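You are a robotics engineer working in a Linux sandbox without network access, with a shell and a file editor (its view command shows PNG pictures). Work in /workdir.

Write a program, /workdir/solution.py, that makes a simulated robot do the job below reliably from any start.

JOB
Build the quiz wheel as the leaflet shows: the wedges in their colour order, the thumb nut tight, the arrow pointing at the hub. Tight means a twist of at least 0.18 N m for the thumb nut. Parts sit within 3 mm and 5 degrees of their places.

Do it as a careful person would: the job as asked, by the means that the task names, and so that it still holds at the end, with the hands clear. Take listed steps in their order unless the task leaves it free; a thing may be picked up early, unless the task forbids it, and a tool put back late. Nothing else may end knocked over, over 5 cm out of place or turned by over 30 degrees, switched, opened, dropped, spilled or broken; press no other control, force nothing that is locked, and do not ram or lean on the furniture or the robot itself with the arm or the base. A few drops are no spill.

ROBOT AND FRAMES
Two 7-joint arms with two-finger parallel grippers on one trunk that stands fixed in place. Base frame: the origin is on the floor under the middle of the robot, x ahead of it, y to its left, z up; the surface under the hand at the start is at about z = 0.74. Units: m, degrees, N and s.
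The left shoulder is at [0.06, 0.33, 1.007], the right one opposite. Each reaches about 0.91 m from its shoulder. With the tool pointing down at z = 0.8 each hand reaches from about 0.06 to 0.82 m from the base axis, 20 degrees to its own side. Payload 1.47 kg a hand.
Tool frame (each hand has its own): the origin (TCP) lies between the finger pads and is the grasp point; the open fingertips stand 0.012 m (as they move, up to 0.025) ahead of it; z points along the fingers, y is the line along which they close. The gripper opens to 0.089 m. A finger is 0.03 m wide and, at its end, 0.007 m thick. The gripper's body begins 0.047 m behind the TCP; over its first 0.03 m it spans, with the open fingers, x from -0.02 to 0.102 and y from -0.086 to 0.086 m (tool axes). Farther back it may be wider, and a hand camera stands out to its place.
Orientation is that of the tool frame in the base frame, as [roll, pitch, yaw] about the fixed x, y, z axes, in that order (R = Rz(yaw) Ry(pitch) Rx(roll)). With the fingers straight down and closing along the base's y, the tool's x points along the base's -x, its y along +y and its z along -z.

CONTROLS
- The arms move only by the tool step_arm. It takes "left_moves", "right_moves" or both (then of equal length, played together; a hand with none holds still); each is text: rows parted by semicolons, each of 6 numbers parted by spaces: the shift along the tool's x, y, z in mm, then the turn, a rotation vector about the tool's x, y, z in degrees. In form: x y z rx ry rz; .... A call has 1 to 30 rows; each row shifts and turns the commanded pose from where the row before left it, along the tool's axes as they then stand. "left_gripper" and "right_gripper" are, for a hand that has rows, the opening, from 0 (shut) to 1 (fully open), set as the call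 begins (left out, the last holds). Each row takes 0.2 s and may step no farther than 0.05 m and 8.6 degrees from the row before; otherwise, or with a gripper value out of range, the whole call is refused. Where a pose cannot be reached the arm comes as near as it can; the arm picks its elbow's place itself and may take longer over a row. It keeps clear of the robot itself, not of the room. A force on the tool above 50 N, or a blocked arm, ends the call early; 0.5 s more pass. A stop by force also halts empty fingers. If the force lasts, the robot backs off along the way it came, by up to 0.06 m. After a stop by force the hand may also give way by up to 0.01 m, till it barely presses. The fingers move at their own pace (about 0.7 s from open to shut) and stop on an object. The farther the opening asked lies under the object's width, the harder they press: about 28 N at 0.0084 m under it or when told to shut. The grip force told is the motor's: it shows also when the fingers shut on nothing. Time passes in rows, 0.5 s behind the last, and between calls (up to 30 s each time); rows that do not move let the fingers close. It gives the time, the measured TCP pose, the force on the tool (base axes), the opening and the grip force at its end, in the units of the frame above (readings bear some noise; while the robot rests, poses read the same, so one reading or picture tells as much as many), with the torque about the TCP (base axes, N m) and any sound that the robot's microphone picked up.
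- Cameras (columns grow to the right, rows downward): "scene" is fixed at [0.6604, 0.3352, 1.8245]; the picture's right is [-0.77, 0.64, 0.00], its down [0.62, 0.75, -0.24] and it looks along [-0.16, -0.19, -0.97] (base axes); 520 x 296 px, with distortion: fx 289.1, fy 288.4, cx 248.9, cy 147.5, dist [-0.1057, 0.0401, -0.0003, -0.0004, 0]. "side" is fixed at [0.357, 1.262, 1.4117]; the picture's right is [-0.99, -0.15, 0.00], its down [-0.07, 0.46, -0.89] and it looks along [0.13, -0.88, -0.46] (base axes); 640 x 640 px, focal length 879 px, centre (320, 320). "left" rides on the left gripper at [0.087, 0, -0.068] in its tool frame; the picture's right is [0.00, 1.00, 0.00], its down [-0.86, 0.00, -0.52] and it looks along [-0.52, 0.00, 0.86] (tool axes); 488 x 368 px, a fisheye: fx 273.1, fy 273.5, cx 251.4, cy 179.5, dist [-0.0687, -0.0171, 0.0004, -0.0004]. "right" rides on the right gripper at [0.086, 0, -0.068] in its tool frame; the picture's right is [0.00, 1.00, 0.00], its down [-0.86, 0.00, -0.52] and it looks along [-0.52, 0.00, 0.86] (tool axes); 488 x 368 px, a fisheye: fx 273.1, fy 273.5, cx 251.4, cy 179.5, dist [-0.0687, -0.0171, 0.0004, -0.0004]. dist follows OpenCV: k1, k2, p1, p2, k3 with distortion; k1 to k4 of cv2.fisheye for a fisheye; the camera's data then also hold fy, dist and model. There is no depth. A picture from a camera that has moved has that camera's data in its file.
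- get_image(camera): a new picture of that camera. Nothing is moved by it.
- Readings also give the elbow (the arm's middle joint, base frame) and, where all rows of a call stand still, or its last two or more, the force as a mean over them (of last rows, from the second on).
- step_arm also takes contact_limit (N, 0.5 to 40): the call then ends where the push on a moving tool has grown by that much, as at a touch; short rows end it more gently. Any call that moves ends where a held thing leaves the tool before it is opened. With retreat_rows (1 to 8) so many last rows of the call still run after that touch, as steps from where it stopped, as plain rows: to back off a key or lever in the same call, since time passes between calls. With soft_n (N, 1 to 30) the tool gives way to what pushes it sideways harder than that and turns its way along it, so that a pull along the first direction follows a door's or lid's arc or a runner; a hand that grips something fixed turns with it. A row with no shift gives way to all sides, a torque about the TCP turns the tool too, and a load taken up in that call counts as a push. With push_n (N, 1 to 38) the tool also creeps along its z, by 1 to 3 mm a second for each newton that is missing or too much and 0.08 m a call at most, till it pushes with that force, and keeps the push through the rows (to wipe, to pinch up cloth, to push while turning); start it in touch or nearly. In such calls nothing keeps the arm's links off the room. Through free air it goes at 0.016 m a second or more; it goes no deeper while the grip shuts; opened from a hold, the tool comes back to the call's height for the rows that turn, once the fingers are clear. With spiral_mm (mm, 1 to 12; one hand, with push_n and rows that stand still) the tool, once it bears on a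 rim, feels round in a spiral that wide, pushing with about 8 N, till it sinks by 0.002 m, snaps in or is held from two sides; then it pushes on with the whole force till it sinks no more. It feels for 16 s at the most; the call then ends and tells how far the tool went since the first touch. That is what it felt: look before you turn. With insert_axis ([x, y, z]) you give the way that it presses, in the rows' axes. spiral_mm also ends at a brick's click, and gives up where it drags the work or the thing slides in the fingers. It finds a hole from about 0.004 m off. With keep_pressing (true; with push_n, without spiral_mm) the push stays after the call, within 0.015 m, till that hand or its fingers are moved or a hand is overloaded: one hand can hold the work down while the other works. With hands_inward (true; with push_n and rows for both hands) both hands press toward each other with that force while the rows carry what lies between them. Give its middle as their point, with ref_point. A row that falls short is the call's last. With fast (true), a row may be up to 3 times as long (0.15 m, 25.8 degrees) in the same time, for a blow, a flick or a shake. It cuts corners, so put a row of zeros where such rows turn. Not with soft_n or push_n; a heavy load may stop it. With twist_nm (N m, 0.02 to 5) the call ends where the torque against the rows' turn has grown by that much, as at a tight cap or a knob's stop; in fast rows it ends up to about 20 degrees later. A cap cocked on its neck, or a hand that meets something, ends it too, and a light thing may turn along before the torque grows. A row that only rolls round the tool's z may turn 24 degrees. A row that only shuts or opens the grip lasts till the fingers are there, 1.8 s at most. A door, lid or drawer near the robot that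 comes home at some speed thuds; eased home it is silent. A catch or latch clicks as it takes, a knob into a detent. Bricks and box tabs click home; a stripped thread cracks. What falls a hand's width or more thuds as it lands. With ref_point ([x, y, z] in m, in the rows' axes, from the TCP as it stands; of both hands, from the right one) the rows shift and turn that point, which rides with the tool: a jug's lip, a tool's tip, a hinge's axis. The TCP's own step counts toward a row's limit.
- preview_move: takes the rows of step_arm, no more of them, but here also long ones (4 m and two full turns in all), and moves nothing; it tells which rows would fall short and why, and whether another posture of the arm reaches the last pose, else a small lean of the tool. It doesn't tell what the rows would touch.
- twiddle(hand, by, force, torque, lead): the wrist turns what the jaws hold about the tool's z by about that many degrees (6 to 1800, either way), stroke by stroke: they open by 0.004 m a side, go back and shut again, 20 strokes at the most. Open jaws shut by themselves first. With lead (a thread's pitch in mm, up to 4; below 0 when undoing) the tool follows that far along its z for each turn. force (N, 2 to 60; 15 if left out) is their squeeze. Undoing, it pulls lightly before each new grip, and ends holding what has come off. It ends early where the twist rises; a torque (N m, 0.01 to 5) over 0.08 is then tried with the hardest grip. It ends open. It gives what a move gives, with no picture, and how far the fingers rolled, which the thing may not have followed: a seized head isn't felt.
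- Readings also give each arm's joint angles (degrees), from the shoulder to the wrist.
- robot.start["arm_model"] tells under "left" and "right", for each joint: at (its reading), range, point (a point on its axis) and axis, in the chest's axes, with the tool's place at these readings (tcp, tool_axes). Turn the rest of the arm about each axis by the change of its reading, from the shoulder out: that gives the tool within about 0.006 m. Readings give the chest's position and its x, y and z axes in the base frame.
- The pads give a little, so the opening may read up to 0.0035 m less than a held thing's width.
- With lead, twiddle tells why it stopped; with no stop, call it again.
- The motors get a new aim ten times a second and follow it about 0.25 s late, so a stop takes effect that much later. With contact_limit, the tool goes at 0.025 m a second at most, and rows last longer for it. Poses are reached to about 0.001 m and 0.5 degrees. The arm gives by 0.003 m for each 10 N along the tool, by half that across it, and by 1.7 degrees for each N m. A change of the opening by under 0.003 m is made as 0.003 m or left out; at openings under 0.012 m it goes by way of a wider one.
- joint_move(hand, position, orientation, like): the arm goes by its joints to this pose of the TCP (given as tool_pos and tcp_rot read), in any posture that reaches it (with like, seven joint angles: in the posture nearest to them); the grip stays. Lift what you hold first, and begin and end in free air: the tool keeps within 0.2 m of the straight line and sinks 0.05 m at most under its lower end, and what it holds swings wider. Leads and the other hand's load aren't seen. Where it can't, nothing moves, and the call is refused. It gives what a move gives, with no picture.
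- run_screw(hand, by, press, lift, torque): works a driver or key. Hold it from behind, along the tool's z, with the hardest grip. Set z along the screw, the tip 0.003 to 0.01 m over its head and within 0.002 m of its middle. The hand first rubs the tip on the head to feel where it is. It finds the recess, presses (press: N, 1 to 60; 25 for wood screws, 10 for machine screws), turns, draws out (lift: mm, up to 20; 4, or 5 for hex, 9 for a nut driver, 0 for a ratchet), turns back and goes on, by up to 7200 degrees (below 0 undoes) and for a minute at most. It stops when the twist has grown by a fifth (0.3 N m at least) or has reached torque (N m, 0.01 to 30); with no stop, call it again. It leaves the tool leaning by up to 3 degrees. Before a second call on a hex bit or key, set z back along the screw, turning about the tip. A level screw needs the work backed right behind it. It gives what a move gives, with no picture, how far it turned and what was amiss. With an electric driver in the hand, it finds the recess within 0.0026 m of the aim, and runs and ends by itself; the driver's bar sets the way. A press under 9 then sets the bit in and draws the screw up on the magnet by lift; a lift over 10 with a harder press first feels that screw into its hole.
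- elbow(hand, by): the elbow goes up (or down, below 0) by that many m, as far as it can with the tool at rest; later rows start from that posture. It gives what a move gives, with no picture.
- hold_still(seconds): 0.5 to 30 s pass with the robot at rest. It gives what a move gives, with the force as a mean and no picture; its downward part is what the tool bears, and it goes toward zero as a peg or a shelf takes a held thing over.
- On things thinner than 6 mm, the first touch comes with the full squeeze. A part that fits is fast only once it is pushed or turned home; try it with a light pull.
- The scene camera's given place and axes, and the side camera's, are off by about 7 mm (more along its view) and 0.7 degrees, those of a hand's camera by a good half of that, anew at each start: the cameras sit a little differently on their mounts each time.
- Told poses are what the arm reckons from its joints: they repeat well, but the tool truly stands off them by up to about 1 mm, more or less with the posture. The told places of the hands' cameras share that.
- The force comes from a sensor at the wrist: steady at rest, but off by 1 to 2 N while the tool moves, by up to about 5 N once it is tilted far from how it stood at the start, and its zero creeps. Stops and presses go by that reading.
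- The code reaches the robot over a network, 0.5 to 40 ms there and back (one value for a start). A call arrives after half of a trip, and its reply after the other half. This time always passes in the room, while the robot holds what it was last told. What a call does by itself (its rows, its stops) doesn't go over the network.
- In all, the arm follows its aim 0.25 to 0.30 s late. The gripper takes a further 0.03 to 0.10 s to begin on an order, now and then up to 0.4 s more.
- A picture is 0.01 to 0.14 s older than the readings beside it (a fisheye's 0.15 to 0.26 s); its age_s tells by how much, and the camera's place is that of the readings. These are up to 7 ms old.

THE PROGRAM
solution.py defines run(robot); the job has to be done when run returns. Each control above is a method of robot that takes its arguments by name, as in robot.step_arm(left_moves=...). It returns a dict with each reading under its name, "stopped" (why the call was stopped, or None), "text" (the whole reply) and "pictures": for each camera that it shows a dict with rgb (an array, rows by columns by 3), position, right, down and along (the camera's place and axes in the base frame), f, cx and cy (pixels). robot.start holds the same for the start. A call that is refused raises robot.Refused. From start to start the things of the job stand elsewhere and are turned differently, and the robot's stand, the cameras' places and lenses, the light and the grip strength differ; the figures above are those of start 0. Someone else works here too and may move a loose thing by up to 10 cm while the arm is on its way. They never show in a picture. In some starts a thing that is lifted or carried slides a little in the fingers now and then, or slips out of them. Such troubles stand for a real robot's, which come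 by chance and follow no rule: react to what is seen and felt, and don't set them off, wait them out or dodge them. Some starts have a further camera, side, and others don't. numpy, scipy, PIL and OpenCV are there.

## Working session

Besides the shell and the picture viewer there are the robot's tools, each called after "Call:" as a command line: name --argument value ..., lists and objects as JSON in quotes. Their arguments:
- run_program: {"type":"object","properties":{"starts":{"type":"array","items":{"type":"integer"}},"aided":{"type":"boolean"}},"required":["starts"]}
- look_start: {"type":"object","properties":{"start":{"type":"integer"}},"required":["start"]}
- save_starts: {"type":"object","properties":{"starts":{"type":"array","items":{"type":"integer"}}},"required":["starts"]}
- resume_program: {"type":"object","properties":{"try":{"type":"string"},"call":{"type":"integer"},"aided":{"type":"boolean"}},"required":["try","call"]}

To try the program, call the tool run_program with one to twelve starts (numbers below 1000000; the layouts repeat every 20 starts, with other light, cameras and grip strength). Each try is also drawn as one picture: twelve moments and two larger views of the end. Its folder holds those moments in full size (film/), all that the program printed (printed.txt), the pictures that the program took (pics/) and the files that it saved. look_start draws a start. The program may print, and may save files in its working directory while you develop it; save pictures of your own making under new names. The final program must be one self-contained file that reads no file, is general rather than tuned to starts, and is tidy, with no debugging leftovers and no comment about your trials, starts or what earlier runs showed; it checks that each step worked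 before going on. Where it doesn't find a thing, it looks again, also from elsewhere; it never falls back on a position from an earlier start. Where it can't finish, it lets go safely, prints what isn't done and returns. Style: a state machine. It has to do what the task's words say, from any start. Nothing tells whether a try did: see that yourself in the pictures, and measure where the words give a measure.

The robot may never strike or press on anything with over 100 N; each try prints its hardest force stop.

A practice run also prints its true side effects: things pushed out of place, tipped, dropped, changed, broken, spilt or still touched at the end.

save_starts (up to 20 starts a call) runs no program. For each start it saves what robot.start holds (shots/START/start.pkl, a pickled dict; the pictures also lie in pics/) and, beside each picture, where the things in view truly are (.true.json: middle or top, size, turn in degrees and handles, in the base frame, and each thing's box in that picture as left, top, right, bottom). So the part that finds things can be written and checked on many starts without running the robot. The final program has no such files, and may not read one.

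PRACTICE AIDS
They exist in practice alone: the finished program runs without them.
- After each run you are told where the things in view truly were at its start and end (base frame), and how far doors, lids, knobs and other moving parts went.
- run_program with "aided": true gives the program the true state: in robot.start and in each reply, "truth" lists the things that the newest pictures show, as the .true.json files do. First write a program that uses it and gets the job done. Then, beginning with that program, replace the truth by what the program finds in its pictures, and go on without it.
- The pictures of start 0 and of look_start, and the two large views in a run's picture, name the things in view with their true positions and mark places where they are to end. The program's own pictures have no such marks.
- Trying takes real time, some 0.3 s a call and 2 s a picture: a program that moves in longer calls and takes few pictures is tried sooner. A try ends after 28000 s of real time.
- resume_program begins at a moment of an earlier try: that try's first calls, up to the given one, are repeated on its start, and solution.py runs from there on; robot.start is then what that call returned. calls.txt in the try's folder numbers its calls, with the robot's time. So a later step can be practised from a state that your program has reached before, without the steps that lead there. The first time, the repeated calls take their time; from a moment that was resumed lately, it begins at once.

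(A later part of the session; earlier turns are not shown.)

View /workdir/v/a.png

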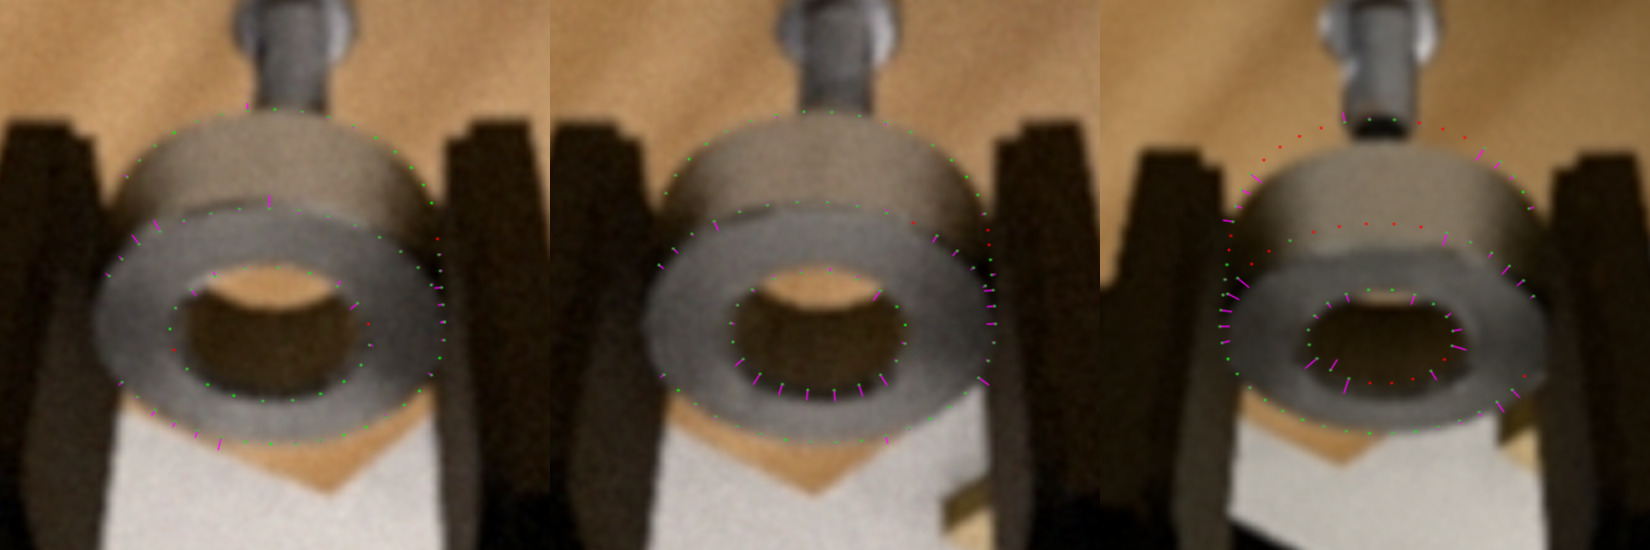

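```bash
cd /workdir && wc -l src/*.py && cat src/a_geom.py src/b_arm.py
```

```text
  151 src/a_geom.py
  205 src/b_arm.py
   94 src/c_view.py
  211 src/d_fit.py
   60 src/e_parts.py
  194 src/f_find.py
  123 src/g_plan.py
   89 src/h_bench.py
  400 src/i_skills.py
  191 src/j_job.py
 1718 total
import enum
import functools
import itertools

import cv2
import numpy as np
from scipy import ndimage
from scipy.spatial import cKDTree
from scipy.spatial.transform import Rotation

X, Y, Z = np.eye(3)


# ---------------------------------------------------------------- geometry

def unit(v):
    return v / np.maximum(np.linalg.norm(v, axis=-1, keepdims=True), 1e-12)


def spin(vector):
    """Rotation matrix of a rotation vector in radians."""
    return cv2.Rodrigues(np.asarray(vector, float))[0]


def turn(axis, degrees):
    return spin(np.asarray(axis) * np.radians(degrees))


def spin_of(matrix):
    return Rotation.from_matrix(matrix).as_rotvec()


def align(a, b):
    """The least rotation that takes direction a to direction b."""
    normal = np.cross(a, b)
    if np.linalg.norm(normal) < 1e-9 and a @ b < 0:
        return turn(unit(np.cross(a, [0.36, 0.48, 0.8])), 180)
    return spin(unit(normal) * np.arctan2(np.linalg.norm(normal), a @ b))


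def angle_between(a, b):
    return np.degrees(np.arctan2(np.linalg.norm(np.cross(a, b)), a @ b))


def heading(v):
    return np.degrees(np.arctan2(v[1], v[0]))


def along(degrees):
    return turn(Z, degrees)[:, 0]


def wrap(degrees, period=360):
    return (degrees + period / 2) % period - period / 2


def flat_distance(a, b):
    return np.linalg.norm((np.asarray(a) - np.asarray(b))[..., :2], axis=-1)


class Pose:
    """A rigid placement: position p, and axes as the columns of R."""

    def __init__(self, p=(0, 0, 0), R=np.eye(3)):
        self.p = np.array(p, float)
        self.R = np.array(R, float)

    def __matmul__(self, other):
        return Pose(self.p + self.R @ other.p, self.R @ other.R)

    def __call__(self, points):
        return np.asarray(points) @ self.R.T + self.p

    def inverse(self):
        return Pose(-self.R.T @ self.p, self.R.T)

    def shifted(self, by):
        return Pose(self.p + by, self.R)

    def nudged(self, step):
        """Shifted by step[:3] and turned about its origin by step[3:], in the outer axes."""
        return Pose(self.p + step[:3], spin(step[3:6]) @ self.R)

    def toward(self, other, share):
        return Pose(self.p + share * (other.p - self.p),
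                    self.R @ spin(share * spin_of(self.R.T @ other.R)))

    def gap(self, other):
        """Distance in metres and angle in degrees to another pose."""
        return (np.linalg.norm(self.p - other.p),
                np.degrees(np.linalg.norm(spin_of(self.R.T @ other.R))))

    @property
    def yaw(self):
        return heading(self.R[:, 0])

    @property
    def tilt(self):
        return angle_between(self.R[:, 2], Z)


def circle(radius, count=48):
    angles = np.arange(count) * 2 * np.pi / count
    return radius * np.c_[np.cos(angles), np.sin(angles)]


def rectangle(x0, x1, y0, y1):
    return np.array([[x0, y0], [x1, y0], [x1, y1], [x0, y1]])


class Prism:
    """A convex outline (anticlockwise) drawn out along z, with sample points on its edges."""

    def __init__(self, outline, z0, z1, step=0.002, hole=False):
        outline = np.asarray(outline, float)
        n = len(outline)
        sides = np.roll(outline, -1, 0) - outline
        outward = unit(np.c_[sides[:, 1], -sides[:, 0], np.zeros(n)])
        self.hole, self.height = hole, z1 - z0
        self.normals = np.vstack([outward, Z, -Z])
        self.offsets = np.r_[(outward[:, :2] * outline).sum(1), z1, -z0]
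        self.corners = np.vstack([np.c_[outline, np.full(n, z)] for z in (z0, z1)])
        rows = []
        for i in range(n):
            j = (i + 1) % n
            low, high = self.corners[i], self.corners[n + i]
            for a, b, faces in ((high, self.corners[n + j], (i, n)),
                                (low, self.corners[j], (i, n + 1)),
                                (low, high, (i, (i - 1) % n))):
                count = max(1, round(np.linalg.norm(b - a) / step))
                rows += [np.r_[a + (b - a) * (k + 0.5) / count, unit(b - a), faces]
                         for k in range(count)]
        rows = np.array(rows)
        self.points, self.tangents = rows[:, :3], rows[:, 3:6]
        self.faces = rows[:, 6:].astype(int)
        self.bulge = unit(self.normals[self.faces].sum(1))
        self.on_top = self.faces[:, 1] == n
        self.upright = self.faces[:, 1] < n

    def entry(self, eye, points):
        """Where the rays from eye (0) through the points (1) enter; inf where they miss."""
        rate = (points - eye) @ self.normals.T
        rate[np.abs(rate) < 1e-12] = 1e-12
        t = (self.offsets - self.normals @ eye) / rate
        enter = np.where(rate < 0, t, 0).max(1)
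        leave = np.where(rate > 0, t, np.inf).min(1)
        return np.where(enter < leave, enter, np.inf)

    def depth(self, points):
        """How far inside the points are; negative outside."""
        return (self.offsets - points @ self.normals.T).min(-1)


# ---------------------------------------------------------------- the arms

class Setback(Exception):
    """A step did not work out; the state machine may try it again."""


FULL_OPENING = 0.089
STILL = "0 0 0 0 0 0"
FELL_SHORT = "the arm fell short"
DOWN = np.diag([1.0, -1.0, -1.0])
CAMERA_PLACE = np.array([0.087, 0.0, -0.068])
LINE_OF_SIGHT = turn(Y, -24) @ Z        # clear of the fingers, near the picture's middle


def hand_axes(yaw, lean=0.0):
    """Fingers down with the camera toward yaw; lean swings the fingertips that way too."""
    return turn(Z, yaw) @ DOWN @ turn(Y, lean)


class Rig:
    """The robot and its newest readings."""

    def __init__(self, robot):
        self.robot, self.reading = robot, robot.start

    def call(self, control, **arguments):
        try:
            self.reading = getattr(self.robot, control)(**arguments)
        except self.robot.Refused as refusal:
            raise Setback(f"{control} was refused: {refusal}") from refusal
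        return self.reading.get("stopped") or ""


class Arm:
    """One arm: its kinematics, its moves and its camera."""

    def __init__(self, rig, hand):
        self.rig, self.hand, self.camera = rig, hand, Camera()
        start = rig.robot.start
        model = start["arm_model"][hand]
        chest = Pose(start["chest position"], np.array(start["chest axes"]).T)
        self.zero, self.limits = np.array(model["at"]), np.array(model["range"])
        self.pivots = chest(model["point"])
        self.axes = unit(np.array(model["axis"]) @ chest.R.T)
        self.zero_tool = chest @ Pose(model["tcp"], np.array(model["tool_axes"]).T)
        self.shoulder = self.pivots[0]
        self.side = np.sign(self.shoulder[1])
        self.resync()

    def read(self, name):
        return np.array(self.rig.reading[f"{self.hand}_{name}"], float)

    @property
    def tool(self):
        axes = Rotation.from_euler("xyz", self.read("tcp_rot"), degrees=True).as_matrix()
        return Pose(self.read("tool_pos"), axes)

    @property
    def width(self):
        return float(self.read("grip_width"))

    def bearing(self, point):
        return heading(np.asarray(point) - self.shoulder)

    def forward(self, joints):
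        link, pivots, axes = Pose(), [], []
        for pivot, axis, change in zip(self.pivots, self.axes, joints - self.zero):
            pivots.append(link(pivot))
            axes.append(link.R @ axis)
            rotation = turn(axis, change)
            link = link @ Pose(pivot - rotation @ pivot, rotation)
        return link @ self.zero_tool, np.array(pivots), np.array(axes)

    def posture(self, goal):
        """Elbow-up joint angles for a tool pose, or None if it is out of easy reach."""
        first = -self.side * self.bearing(goal.p)
        joints = np.array([first, 10, 5, 110, 0, 60, self.side * self.roll(goal)], float)
        low, high = self.limits.T.copy()
        low[3], low[6], high[6] = 32, -400, 400
        for count in range(60):
            tool, pivots, axes = self.forward(joints)
            error = np.r_[goal.p - tool.p, 0.3 * spin_of(goal.R @ tool.R.T)]
            if np.linalg.norm(error) < 5e-4 and count > 5:
                joints[6] = wrap(joints[6])
                easy = abs(joints[2]) < 75 and joints[5] > 15 and abs(joints[6]) < 155
                return joints if easy else None
            jacobian = np.vstack([np.cross(axes, tool.p - pivots).T, 0.3 * axes.T])
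            if joints[3] >= high[3] and count > 5:
                jacobian[:, 3] = 0
            inverse = jacobian.T @ np.linalg.inv(jacobian @ jacobian.T + 1e-4 * np.eye(6))
            step = np.degrees(inverse @ error)
            joints = np.clip(joints + step * min(1, 20 / np.abs(step).max()), low, high)
        return None

    def roll(self, pose):
        """How far the camera is turned from pointing away from the shoulder."""
        upright = align(pose.R[:, 2], -Z) @ pose.R
        return wrap(heading(upright[:, 0]) - self.bearing(pose.p))

    def line(self, start, goal, step):
        """Poses along a straight line, rolling the way round that the last joint allows."""
        leans = [spin_of(align(-Z, pose.R[:, 2])) for pose in (start, goal)]
        yaws = [self.bearing(pose.p) + self.roll(pose) for pose in (start, goal)]
        if start.gap(goal)[1] < 20:
            yaws[1] = yaws[0] + wrap(yaws[1] - yaws[0])
        degrees = abs(yaws[1] - yaws[0]) + np.degrees(np.linalg.norm(leans[1] - leans[0]))
        count = int(max(1, np.ceil(start.gap(goal)[0] / step), np.ceil(degrees / 8)))
        return [Pose(start.p + s * (goal.p - start.p),
                     spin(leans[0] + s * (leans[1] - leans[0]))
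                     @ hand_axes(yaws[0] + s * (yaws[1] - yaws[0])))
                for s in np.arange(1, count + 1) / count]

    def vantage(self, spot, distance, roll=0.0, lean=0.0):
        """A pose within reach from which the camera sees the spot from about that distance."""
        axes = hand_axes(self.bearing(spot) + roll, lean)
        pose = Pose(spot - axes @ (CAMERA_PLACE + distance * LINE_OF_SIGHT), axes)
        outward = along(self.bearing(spot)) * np.sign(0.45 - flat_distance(spot, self.shoulder))
        for shift in np.arange(0, 0.3, 0.02):
            if self.posture(pose.shifted(shift * outward)) is not None:
                return pose.shifted(shift * outward)
        raise Setback(f"the {self.hand} hand cannot look at {np.round(spot, 2)}")

    def resync(self):
        """Take the measured pose for the commanded one."""
        self.aim, self.samples = self.tool, 1

    def step(self, rows, opening=None, **options):
        arguments = {f"{self.hand}_moves": ";".join(rows), **options}
        if opening is not None:
            arguments[f"{self.hand}_gripper"] = float(np.clip(opening / FULL_OPENING, 0, 1))
        return self.rig.call("step_arm", **arguments)

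    def follow(self, poses, opening=None, **options):
        """Go through the poses. Gives the reason if the robot stopped on the way."""
        for first in range(0, len(poses), 28):
            rows = []
            for pose in poses[first:first + 28]:
                move = self.aim.inverse() @ pose
                rows.append(" ".join(f"{value:.4f}" for value in
                                     np.r_[move.p * 1000, np.degrees(spin_of(move.R))]))
                self.aim = pose
            stopped = self.step(rows + [STILL], opening, **options)
            distance, angle = self.aim.gap(self.tool)
            if stopped or distance > 0.004 or angle > 2.5:
                self.resync()
                return stopped or FELL_SHORT
            if distance > 0.0015:
                self.samples = 0
            if np.linalg.norm(self.read("force")) < 4:
                self.samples = min(self.samples + 1, 5)
                self.aim = self.aim.toward(self.tool, 1 / self.samples)
        return ""

    def route(self, goals, step):
        """Poses along straight lines from goal to goal."""
        poses = [self.aim]
        for goal in goals:
            if goal is goals[-1] or max(poses[-1].gap(goal)) > 1e-5:
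                poses += self.line(poses[-1], goal, step)
        return poses[1:]

    def go(self, *goals, opening=None, step=0.035):
        """Move through free air. An arm that only fell short gets a second try."""
        stopped = self.follow(self.route(goals, step), opening)
        if stopped == FELL_SHORT and self.aim.gap(goals[-1])[0] < 0.02:
            stopped = self.follow(self.route(goals[-1:], step))
        if stopped:
            raise Setback(f"{self.hand} hand: {stopped}")

    def settle(self, goal):
        """Go to a nearby pose, and make up for what the arm lands off it."""
        self.go(goal, step=0.01)
        for _ in range(2):
            if flat_distance(self.tool.p, goal.p) > 0.0003:
                self.go(self.aim.shifted((goal.p - self.tool.p) * [1, 1, 0]))

    def feel(self, *goals, force=4, step=0.002):
        """Move slowly till the hand meets something; tells whether it did."""
        return bool(self.follow(self.route(goals, step), contact_limit=force))

    def set_opening(self, opening):
        self.step([STILL] * 3, opening)

    def raise_elbow(self):
        joints = self.read("joint angles")
        if abs(joints[2]) > 20 and flat_distance(self.tool.p, self.shoulder) > 0.25:
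            self.rig.call("elbow", hand=self.hand, by=0.2)
            self.resync()

    def swing_to(self, goal):
        """Go by the joints, high above the table, into the elbow-up posture."""
        orientation = Rotation.from_matrix(goal.R).as_euler("xyz", degrees=True)
        stopped = self.rig.call("joint_move", hand=self.hand, position=goal.p.tolist(),
                                orientation=orientation.tolist(),
                                like=self.posture(goal).tolist())
        self.resync()
        if stopped:
            raise Setback(f"{self.hand} arm: {stopped}")

    def look(self):
        self.rig.call("hold_still", seconds=0.5)
        picture = self.rig.robot.get_image(camera=self.hand)["pictures"][self.hand]
        return View(picture, self.camera, self.tool, self.width)
```

```bash
cd /workdir && cat src/c_view.py src/d_fit.py src/e_parts.py
```

```text
# ---------------------------------------------------------------- pictures

class Camera:
    """What is learned about a hand camera: the error of its mount and its colour cast."""

    def __init__(self):
        self.error = np.zeros(6)
        self.gain = np.ones(3)


def finger_tip(width):
    """How far the fingertips stand ahead of the TCP at this opening."""
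    return np.sqrt(0.055 ** 2 - (width / 2 - 0.009) ** 2) - 0.030


def finger_blocks(width):
    """The room that fingers and gripper body take up in the hand camera's picture."""
    inner, tip = width / 2, finger_tip(width)
    spans = [(0.0165, inner - 0.0005, inner + 0.009, tip + 0.0015),
             (0.0185, inner - 0.0005, inner + 0.018, tip - 0.019),
             (0.021, max(inner - 0.02, 0.0), inner + 0.04, tip - 0.048)]
    blocks = [Prism(rectangle(-x, x, *sorted((side * y0, side * y1))), -0.1, z, step=1)
              for x, y0, y1, z in spans for side in (-1, 1)]
    return blocks + [Prism(rectangle(-0.04, 0.04, -0.06, 0.06), -0.1, -0.046, step=1)]


class View:
    """One picture of a fisheye hand camera, with the hand's pose and opening."""

    def __init__(self, picture, camera, tool, width):
        self.camera, self.tool = camera, tool
        self.raw = picture["rgb"].astype(np.float32)
        axes = np.c_[picture["right"], picture["down"], picture["along"]]
        self.told = Pose(picture["position"], Rotation.from_matrix(axes).as_matrix())
        self.focal = np.array([picture["f"], picture.get("fy", picture["f"])])
        self.centre = np.array([picture["cx"], picture["cy"]])
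        self.dist = np.r_[np.asarray(picture["dist"], float)[3::-1], 1.0]
        self.fingers = finger_blocks(width)
        self.maps = {}

    @property
    def pose(self):
        return self.told @ Pose().nudged(self.camera.error)

    def project(self, points, pose=None):
        pose = pose or self.pose
        local = (np.asarray(points) - pose.p) @ pose.R
        radius = np.maximum(np.hypot(local[..., 0], local[..., 1]), 1e-9)
        theta = np.minimum(np.arctan2(radius, local[..., 2]), 1.5)
        bent = theta * np.polyval(self.dist, theta ** 2)
        return local[..., :2] * (bent / radius)[..., None] * self.focal + self.centre

    def rays(self, pixels):
        offset = (np.asarray(pixels, float) - self.centre) / self.focal
        table = np.linspace(0, 1.4, 400)
        theta = np.interp(np.linalg.norm(offset, axis=-1),
                          table * np.polyval(self.dist, table ** 2), table)[..., None]
        return np.concatenate([unit(offset) * np.sin(theta), np.cos(theta)], -1) @ self.pose.R.T

    def on_plane(self, pixels, height):
        rays, eye = self.rays(pixels), self.pose.p
        return eye + rays * (height - eye[2]) / np.minimum(rays[..., 2:], -1e-3)

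    def sees(self, points, margin=4):
        """Which points lie in the picture and are not behind the hand itself."""
        pixels = self.project(points)
        size = np.array(self.raw.shape[1::-1])
        good = ((pixels > margin) & (pixels < size - 1 - margin)).all(1)
        good &= np.linalg.norm((pixels - self.centre) / self.focal, axis=1) < 0.86
        to_tool = self.tool.inverse()
        eye, local = to_tool(self.pose.p), to_tool(points)
        for block in self.fingers:
            good &= block.entry(eye, local) > 1
        return good

    def map(self, name):
        """The white-balanced picture ("rgb"), or how much each pixel shows a named colour."""
        if name not in self.maps:
            if name == "rgb":
                self.maps[name] = self.raw * self.camera.gain.astype(np.float32)
            else:
                self.maps[name] = colour_score(self.map("rgb"), name)
        return self.maps[name]

    def sample(self, name, pixels):
        image = self.map(name)
        pixels = np.asarray(pixels, np.float32)
        if pixels.size == 0:
            return np.zeros(pixels.shape[:-1] + image.shape[2:], np.float32)
        grid = pixels if pixels.ndim == 3 else pixels[None]
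        values = cv2.remap(image, grid, None, cv2.INTER_LINEAR, borderMode=cv2.BORDER_REPLICATE)
        return values if pixels.ndim == 3 else values[0]


# ---------------------------------------------------------------- fitting shapes to pictures

# Hue, the hue's half width, and the saturations between which a colour fades in.
COLOURS = {"red": (358, 13, 0.35, 0.6), "yellow": (47, 8, 0.6, 0.8), "green": (130, 35, 0.25, 0.5),
           "blue": (224, 22, 0.3, 0.55), "wood": (36, 14, 0.1, 0.25)}


def ramp(value, low, high):
    return np.clip((value - low) / (high - low), 0, 1)


def colour_score(rgb, name):
    """From 0 to 1, how well each pixel shows the named colour."""
    hsv = cv2.cvtColor(cv2.GaussianBlur(rgb, (0, 0), 0.6), cv2.COLOR_RGB2HSV)
    hue, saturation, value = np.moveaxis(hsv, -1, 0)
    if name == "black":
        score = ramp(value, 85, 55) * ramp(saturation * value, 28, 16)
    elif name == "pale":
        score = ramp(value, 35, 60) * ramp(saturation, 0.28, 0.16)
    elif name == "orange":
        score = (ramp(saturation * (1 - hue / 60), 0.33, 0.42) * ramp(hue, 9, 14)
                 * ramp(value, 15, 35))
    else:
        middle, spread, low, high = COLOURS[name]
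        score = (ramp(np.abs(wrap(hue - middle)), spread + 3, spread - 3)
                 * ramp(saturation, low, high) * ramp(value, 15, 35))
    return score.astype(np.float32)


class Shape:
    """A part as prisms. Its colour helps to tell its edges from others: by "outline" only
    those against the background count, by "top" those of its top faces, by "all" both."""

    def __init__(self, prisms, colour, edges, caps=()):
        self.prisms, self.colour, self.edges, self.caps = prisms, colour, edges, caps
        self.solids = [prism for prism in prisms if not prism.hole] + list(caps)
        self.cloud = np.vstack([part for solid in self.solids
                                for part in (solid.corners, solid.points[~solid.upright])])

    @property
    def members(self):
        return [(self, Pose())]

    def using(self, edges):
        return Shape(self.prisms, self.colour, edges, self.caps)

    def entry(self, pose, eye, points):
        back = pose.inverse()
        return np.min([solid.entry(back(eye), back(points)) for solid in self.solids], 0)

    def corners(self, pose):
        return pose(np.vstack([solid.corners for solid in self.solids]))

    def contour(self, pose, view, others=()):
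        """Visible edge points in the shape's own frame, with their pixels and outward normals."""
        eye = pose.inverse()(view.pose.p)
        found = []
        for prism in self.prisms:
            ahead = (prism.normals @ eye - prism.offsets)[prism.faces]
            facing = ahead > 0
            outline = facing.sum(1) == 1
            sight = np.linalg.norm(prism.points - eye, axis=1)
            side_pixels = view.focal[0] * prism.height * ahead[:, 0] / sight ** 2
            rim = prism.on_top & facing[:, 1]
            if prism.hole:
                keep = rim
            elif self.edges == "outline":
                keep = outline
            else:
                keep = rim & ((side_pixels < 0.4) | (side_pixels > 4))
                if self.edges == "all":
                    keep |= outline & ~rim & (side_pixels > 0.4) | outline & prism.upright
            points, tangents = prism.points[keep], prism.tangents[keep]
            across = unit(np.cross(tangents, points - eye))
            side = np.where(outline[:, None], prism.bulge, prism.normals[prism.faces[:, 0]])
            if prism.hole:
                side = -prism.normals[prism.faces[:, 0]]
            across *= np.where((across * side[keep]).sum(1) < 0, -1, 1)[:, None]
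            free = np.ones(len(points), bool)
            for solid in self.solids:
                if solid is not prism and not prism.hole:
                    limit = np.inf if self.edges == "outline" else 0.995
                    for shift in (-0.0012, 0.0012):
                        free &= solid.entry(eye, points + shift * across) >= limit
            found.append(np.c_[points, tangents, across][free])
        found = np.vstack(found)
        world = pose(found[:, :3])
        if len(found):
            free = view.sees(world)
            for shape, where in others:
                free &= shape.entry(where, view.pose.p, world) > 0.995
            found, world = found[free], world[free]
        pixels = view.project(world)
        tangent = view.project(world + 1e-4 * found[:, 3:6] @ pose.R.T) - pixels
        across = view.project(world + 1e-4 * found[:, 6:9] @ pose.R.T) - pixels
        normals = unit(tangent[:, ::-1] * [1, -1])
        normals *= np.sign((normals * across).sum(1))[:, None]
        return found[:, :3], pixels, normals


class Group:
    """Shapes at fixed places in one frame, to be fitted as a whole."""

    def __init__(self, members):
        self.members = members


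def find_edges(view, shape, pixels, normals, reach):
    """Offset of the likeliest edge along each normal, in pixels, and how clear it is."""
    steps = np.arange(-reach - 3, reach + 3.1, 0.5)
    lines = pixels[:, None] + steps[None, :, None] * normals[:, None]
    aside = normals[:, None, ::-1] * [1, -1]
    profile = sum(view.sample("rgb", lines + k * aside) for k in (-1, 0, 1)) / 3
    slope = ndimage.gaussian_filter1d(profile, 1.4, axis=1, order=1) * 2
    level = ndimage.gaussian_filter1d(profile.max(2), 3, axis=1)
    strength = np.linalg.norm(slope, axis=2) * np.sqrt(120 / (level + 20))
    colour = view.sample(shape.colour, lines)
    inside, outside = colour[:, 2:-10], colour[:, 10:-2]
    if shape.edges == "outline":
        gate = np.maximum(inside, colour[:, :-12]) * (1 - np.minimum(outside, colour[:, 12:]))
    else:
        gate = np.maximum(inside, 0.6 * (shape.edges == "all")) * (1 - 0.5 * outside)
    middle, before, after = strength[:, 6:-6], strength[:, 5:-7], strength[:, 7:-5]
    clearness = (middle >= before) * (middle > after) * gate * np.sqrt(middle)
    best = np.argmax(clearness * np.exp(-0.5 * (steps[6:-6] / reach) ** 2), 1)
    pick = np.arange(len(pixels)), best
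    bend = np.minimum(before[pick] - 2 * middle[pick] + after[pick], -1e-6)
    offset = steps[6:-6][best] + np.clip(0.25 * (before[pick] - after[pick]) / bend, -0.25, 0.25)
    return offset, ramp(clearness[pick], 0.7, 2.0)


class Fit:
    """A fitted pose, and the share of the shape's visible edges that the pictures bear out."""

    def __init__(self, pose, support, count):
        self.pose, self.support, self.count = pose, support, count


def match_edges(shape, pose, views, reach, others):
    matches, members = [], shape.members
    for view, (member, place) in itertools.product(views, members):
        around = [(other, pose @ where) for other, where in members if where is not place]
        points, pixels, normals = member.contour(pose @ place, view, around + list(others))
        if len(points):
            offset, weight = find_edges(view, member, pixels, normals, reach)
            matches.append((view, place(points), pixels + offset[:, None] * normals, normals, weight))
    return matches


def solve(residuals, weights, start, prior, spread, scale):
    """Robust Gauss-Newton steps on residuals(x), with x drawn toward prior by spread."""
    x = np.array(start, float)
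    base = residuals(x)
    jacobian = np.stack([(residuals(x + 1e-6 * e) - base) / 1e-6 for e in np.eye(len(x))], 1)
    stiffness = 1 / np.asarray(spread, float) ** 2
    step = np.zeros(len(x))
    for _ in range(5):
        w = weights / (1 + ((base + jacobian @ step) / scale) ** 2) ** 2 / max(scale, 1) ** 2
        step = -np.linalg.solve(jacobian.T @ (w[:, None] * jacobian) + np.diag(stiffness),
                                jacobian.T @ (w * base) + stiffness * (x - prior))
    return x + step


def fit_shape(shape, guess, views, spread, reaches=(8, 5, 3, 2, 2), others=(), axes=np.eye(3)):
    """Move a shape from guess till its edges meet those in the views. spread holds how far
    it may be off: metres along the three axes, then degrees about them."""
    spread = np.r_[spread[:3], np.radians(spread[3:]), 0.15]
    x = np.zeros(7)

    def placed(v):
        return guess.nudged(np.r_[axes @ v[:3], axes @ v[3:6]])

    for reach in reaches:
        matches = match_edges(shape, placed(x), views, reach, others)
        if not matches:
            return Fit(guess, 0.0, 0)

        def residuals(v):
            pose = placed(v)
            return np.concatenate([((view.project(pose(points)) - seen) * normals).sum(1) + v[6]
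                                   for view, points, seen, normals, _ in matches])

        weights = np.concatenate([match[4] for match in matches])
        x = solve(residuals, weights, x, np.zeros(7), spread, reach / 2)
    near = weights * ramp(np.abs(residuals(x)), 1.4, 0.7)
    return Fit(placed(x), near.mean(), len(near))


def calibrate(camera, views, shape, guess):
    """Find the camera's mount error together with the pose of a level shape that stands
    still in all the views. Gives that pose and its support."""
    spread = np.r_[[0.004] * 3, [0.008] * 3, 0.02, 0.02, 0.01, 0.2, 0.2]
    x = np.r_[camera.error, np.zeros(5)]

    def placed(v):
        return guess.nudged(np.r_[v[6:9], 0, 0, v[9]])

    def residuals(v):
        mount, pose = Pose().nudged(v[:6]), placed(v)
        return np.concatenate([
            ((view.project(pose(points), view.told @ mount) - seen) * normals).sum(1) + v[10]
            for view, points, seen, normals, _ in matches])

    for reach in (14, 10, 7, 5, 3, 2, 2):
        matches = match_edges(shape, placed(x), views, reach, ())
        weights = np.concatenate([match[4] for match in matches])
        x = solve(residuals, weights, x, np.zeros(len(x)), spread, reach / 2)
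        camera.error = x[:6]
    return placed(x), (weights * ramp(np.abs(residuals(x)), 1.4, 0.7)).mean()


# ---------------------------------------------------------------- the parts

def ring(radius, bore, height, colour, edges):
    """A ring whose origin is the middle of its underside."""
    return Shape([Prism(circle(radius, 40), 0, height), Prism(circle(bore, 20), 0, height, hole=True)],
                 colour, edges)


def wedge_outline():
    inner, outer, gap, half = 0.021, 0.095, 0.00038, np.radians(22.5)
    arc = np.linspace(-1, 1, 9) * (half - np.arcsin(gap / outer))
    y = inner * np.tan(half) - gap / np.cos(half)
    outline = np.vstack([[inner, -y], outer * np.c_[np.cos(arc), np.sin(arc)], [inner, y]])
    return outline - [KNOB_RADIUS, 0]


WEDGE_ORDER = ("green", "red", "yellow", "blue") * 2    # anticlockwise, from the arrow's left

BASE_HEIGHT = 0.022
SHOULDER_HEIGHT, STUD_HEIGHT = 0.0425, 0.0615           # of the axle, above the base
SOCKET_DISTANCE, SOCKET_DEPTH = 0.122, 0.016
BOARD_HEIGHT = 0.012
COLLAR_HEIGHT, DISC_HEIGHT, NUT_HEIGHT = 0.012, 0.009, 0.016
DISH_FLOOR, DISH_RIM, HUB_HEIGHT = 0.0045, 0.012, 0.030
KNOB_RADIUS = 0.0495                                    # from the axle to a seated wedge's knob
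WEDGE_HEIGHT, KNOB_HEIGHT = 0.010, 0.026
HEAD_BOTTOM, ARROW_HEIGHT = 0.062, 0.074

# The base's origin is at the axle's foot, with x toward the socket.
BASE_OUTLINE = rectangle(-0.115, 0.145, -0.085, 0.085)
BASE = Shape([Prism(BASE_OUTLINE, -BASE_HEIGHT, 0, step=0.004),
              Prism(rectangle(-0.006, 0.006, -0.006, 0.006) + [SOCKET_DISTANCE, 0], -0.01, 0,
                    hole=True)],
             "wood", "top", caps=[Prism(circle(0.007, 12), 0, STUD_HEIGHT)])
# The parts board's origin is the middle of its top; its pegs and holder stand along -x.
BOARD_OUTLINE = rectangle(-0.150, 0.150, -0.152, 0.152)
BOARD = Shape([Prism(BOARD_OUTLINE, -BOARD_HEIGHT, 0, step=0.006)], "wood", "top")
PEGS = Shape([Prism(circle(0.003, 8) + [-0.118, y], 0, 0.006) for y in (0.110, 0.040, -0.030)],
             "wood", "top")
HOLDER_PLACE = Pose([-0.118, -0.115, 0.024])
HOLDER = Shape([Prism(rectangle(-0.014, 0.014, -0.014, 0.014), -0.024, 0),
                Prism(rectangle(-0.0063, 0.0063, -0.0063, 0.0063), -0.02, 0, hole=True)], "wood", "top")
# The leaflet's origin is the middle of its lower edge, with x up its face.
LEAFLET = Shape([Prism(rectangle(0, 0.32, -0.3, 0.3), -0.1, 0, step=0.02)], None, None)
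COLLAR = ring(0.015, 0.0072, COLLAR_HEIGHT, "pale", "top")
DISC = ring(0.0229, 0.0046, DISC_HEIGHT, "pale", "top")
NUT = Shape([Prism(circle(0.0157, 40), 0.004, NUT_HEIGHT),
             Prism(circle(0.004, 16), 0, NUT_HEIGHT, hole=True)], "orange", "all")
DISH = Shape([Prism(circle(0.0998, 120), 0, DISH_RIM, step=0.005)], "black", "outline",
             caps=[Prism(circle(0.020, 20), 0, HUB_HEIGHT)])
# A wedge's origin is under its knob, with x toward its rim.
WEDGES = {colour: Shape([Prism(wedge_outline(), 0, WEDGE_HEIGHT, step=0.0025)], colour, "outline",
                        caps=[Prism(circle(0.0068, 12), WEDGE_HEIGHT, KNOB_HEIGHT)])
          for colour in WEDGE_ORDER}
# The arrow's origin is the foot of its post, with x toward its point.
HEAD_OUTLINE = np.array([[-8, -14], [6, -14], [42, 0], [6, 14], [-8, 14]]) / 1000
ARROW = Shape([Prism(rectangle(-0.006, 0.006, -0.006, 0.006), 0, HEAD_BOTTOM),
               Prism(HEAD_OUTLINE, HEAD_BOTTOM, ARROW_HEIGHT)], "orange", "outline")
```

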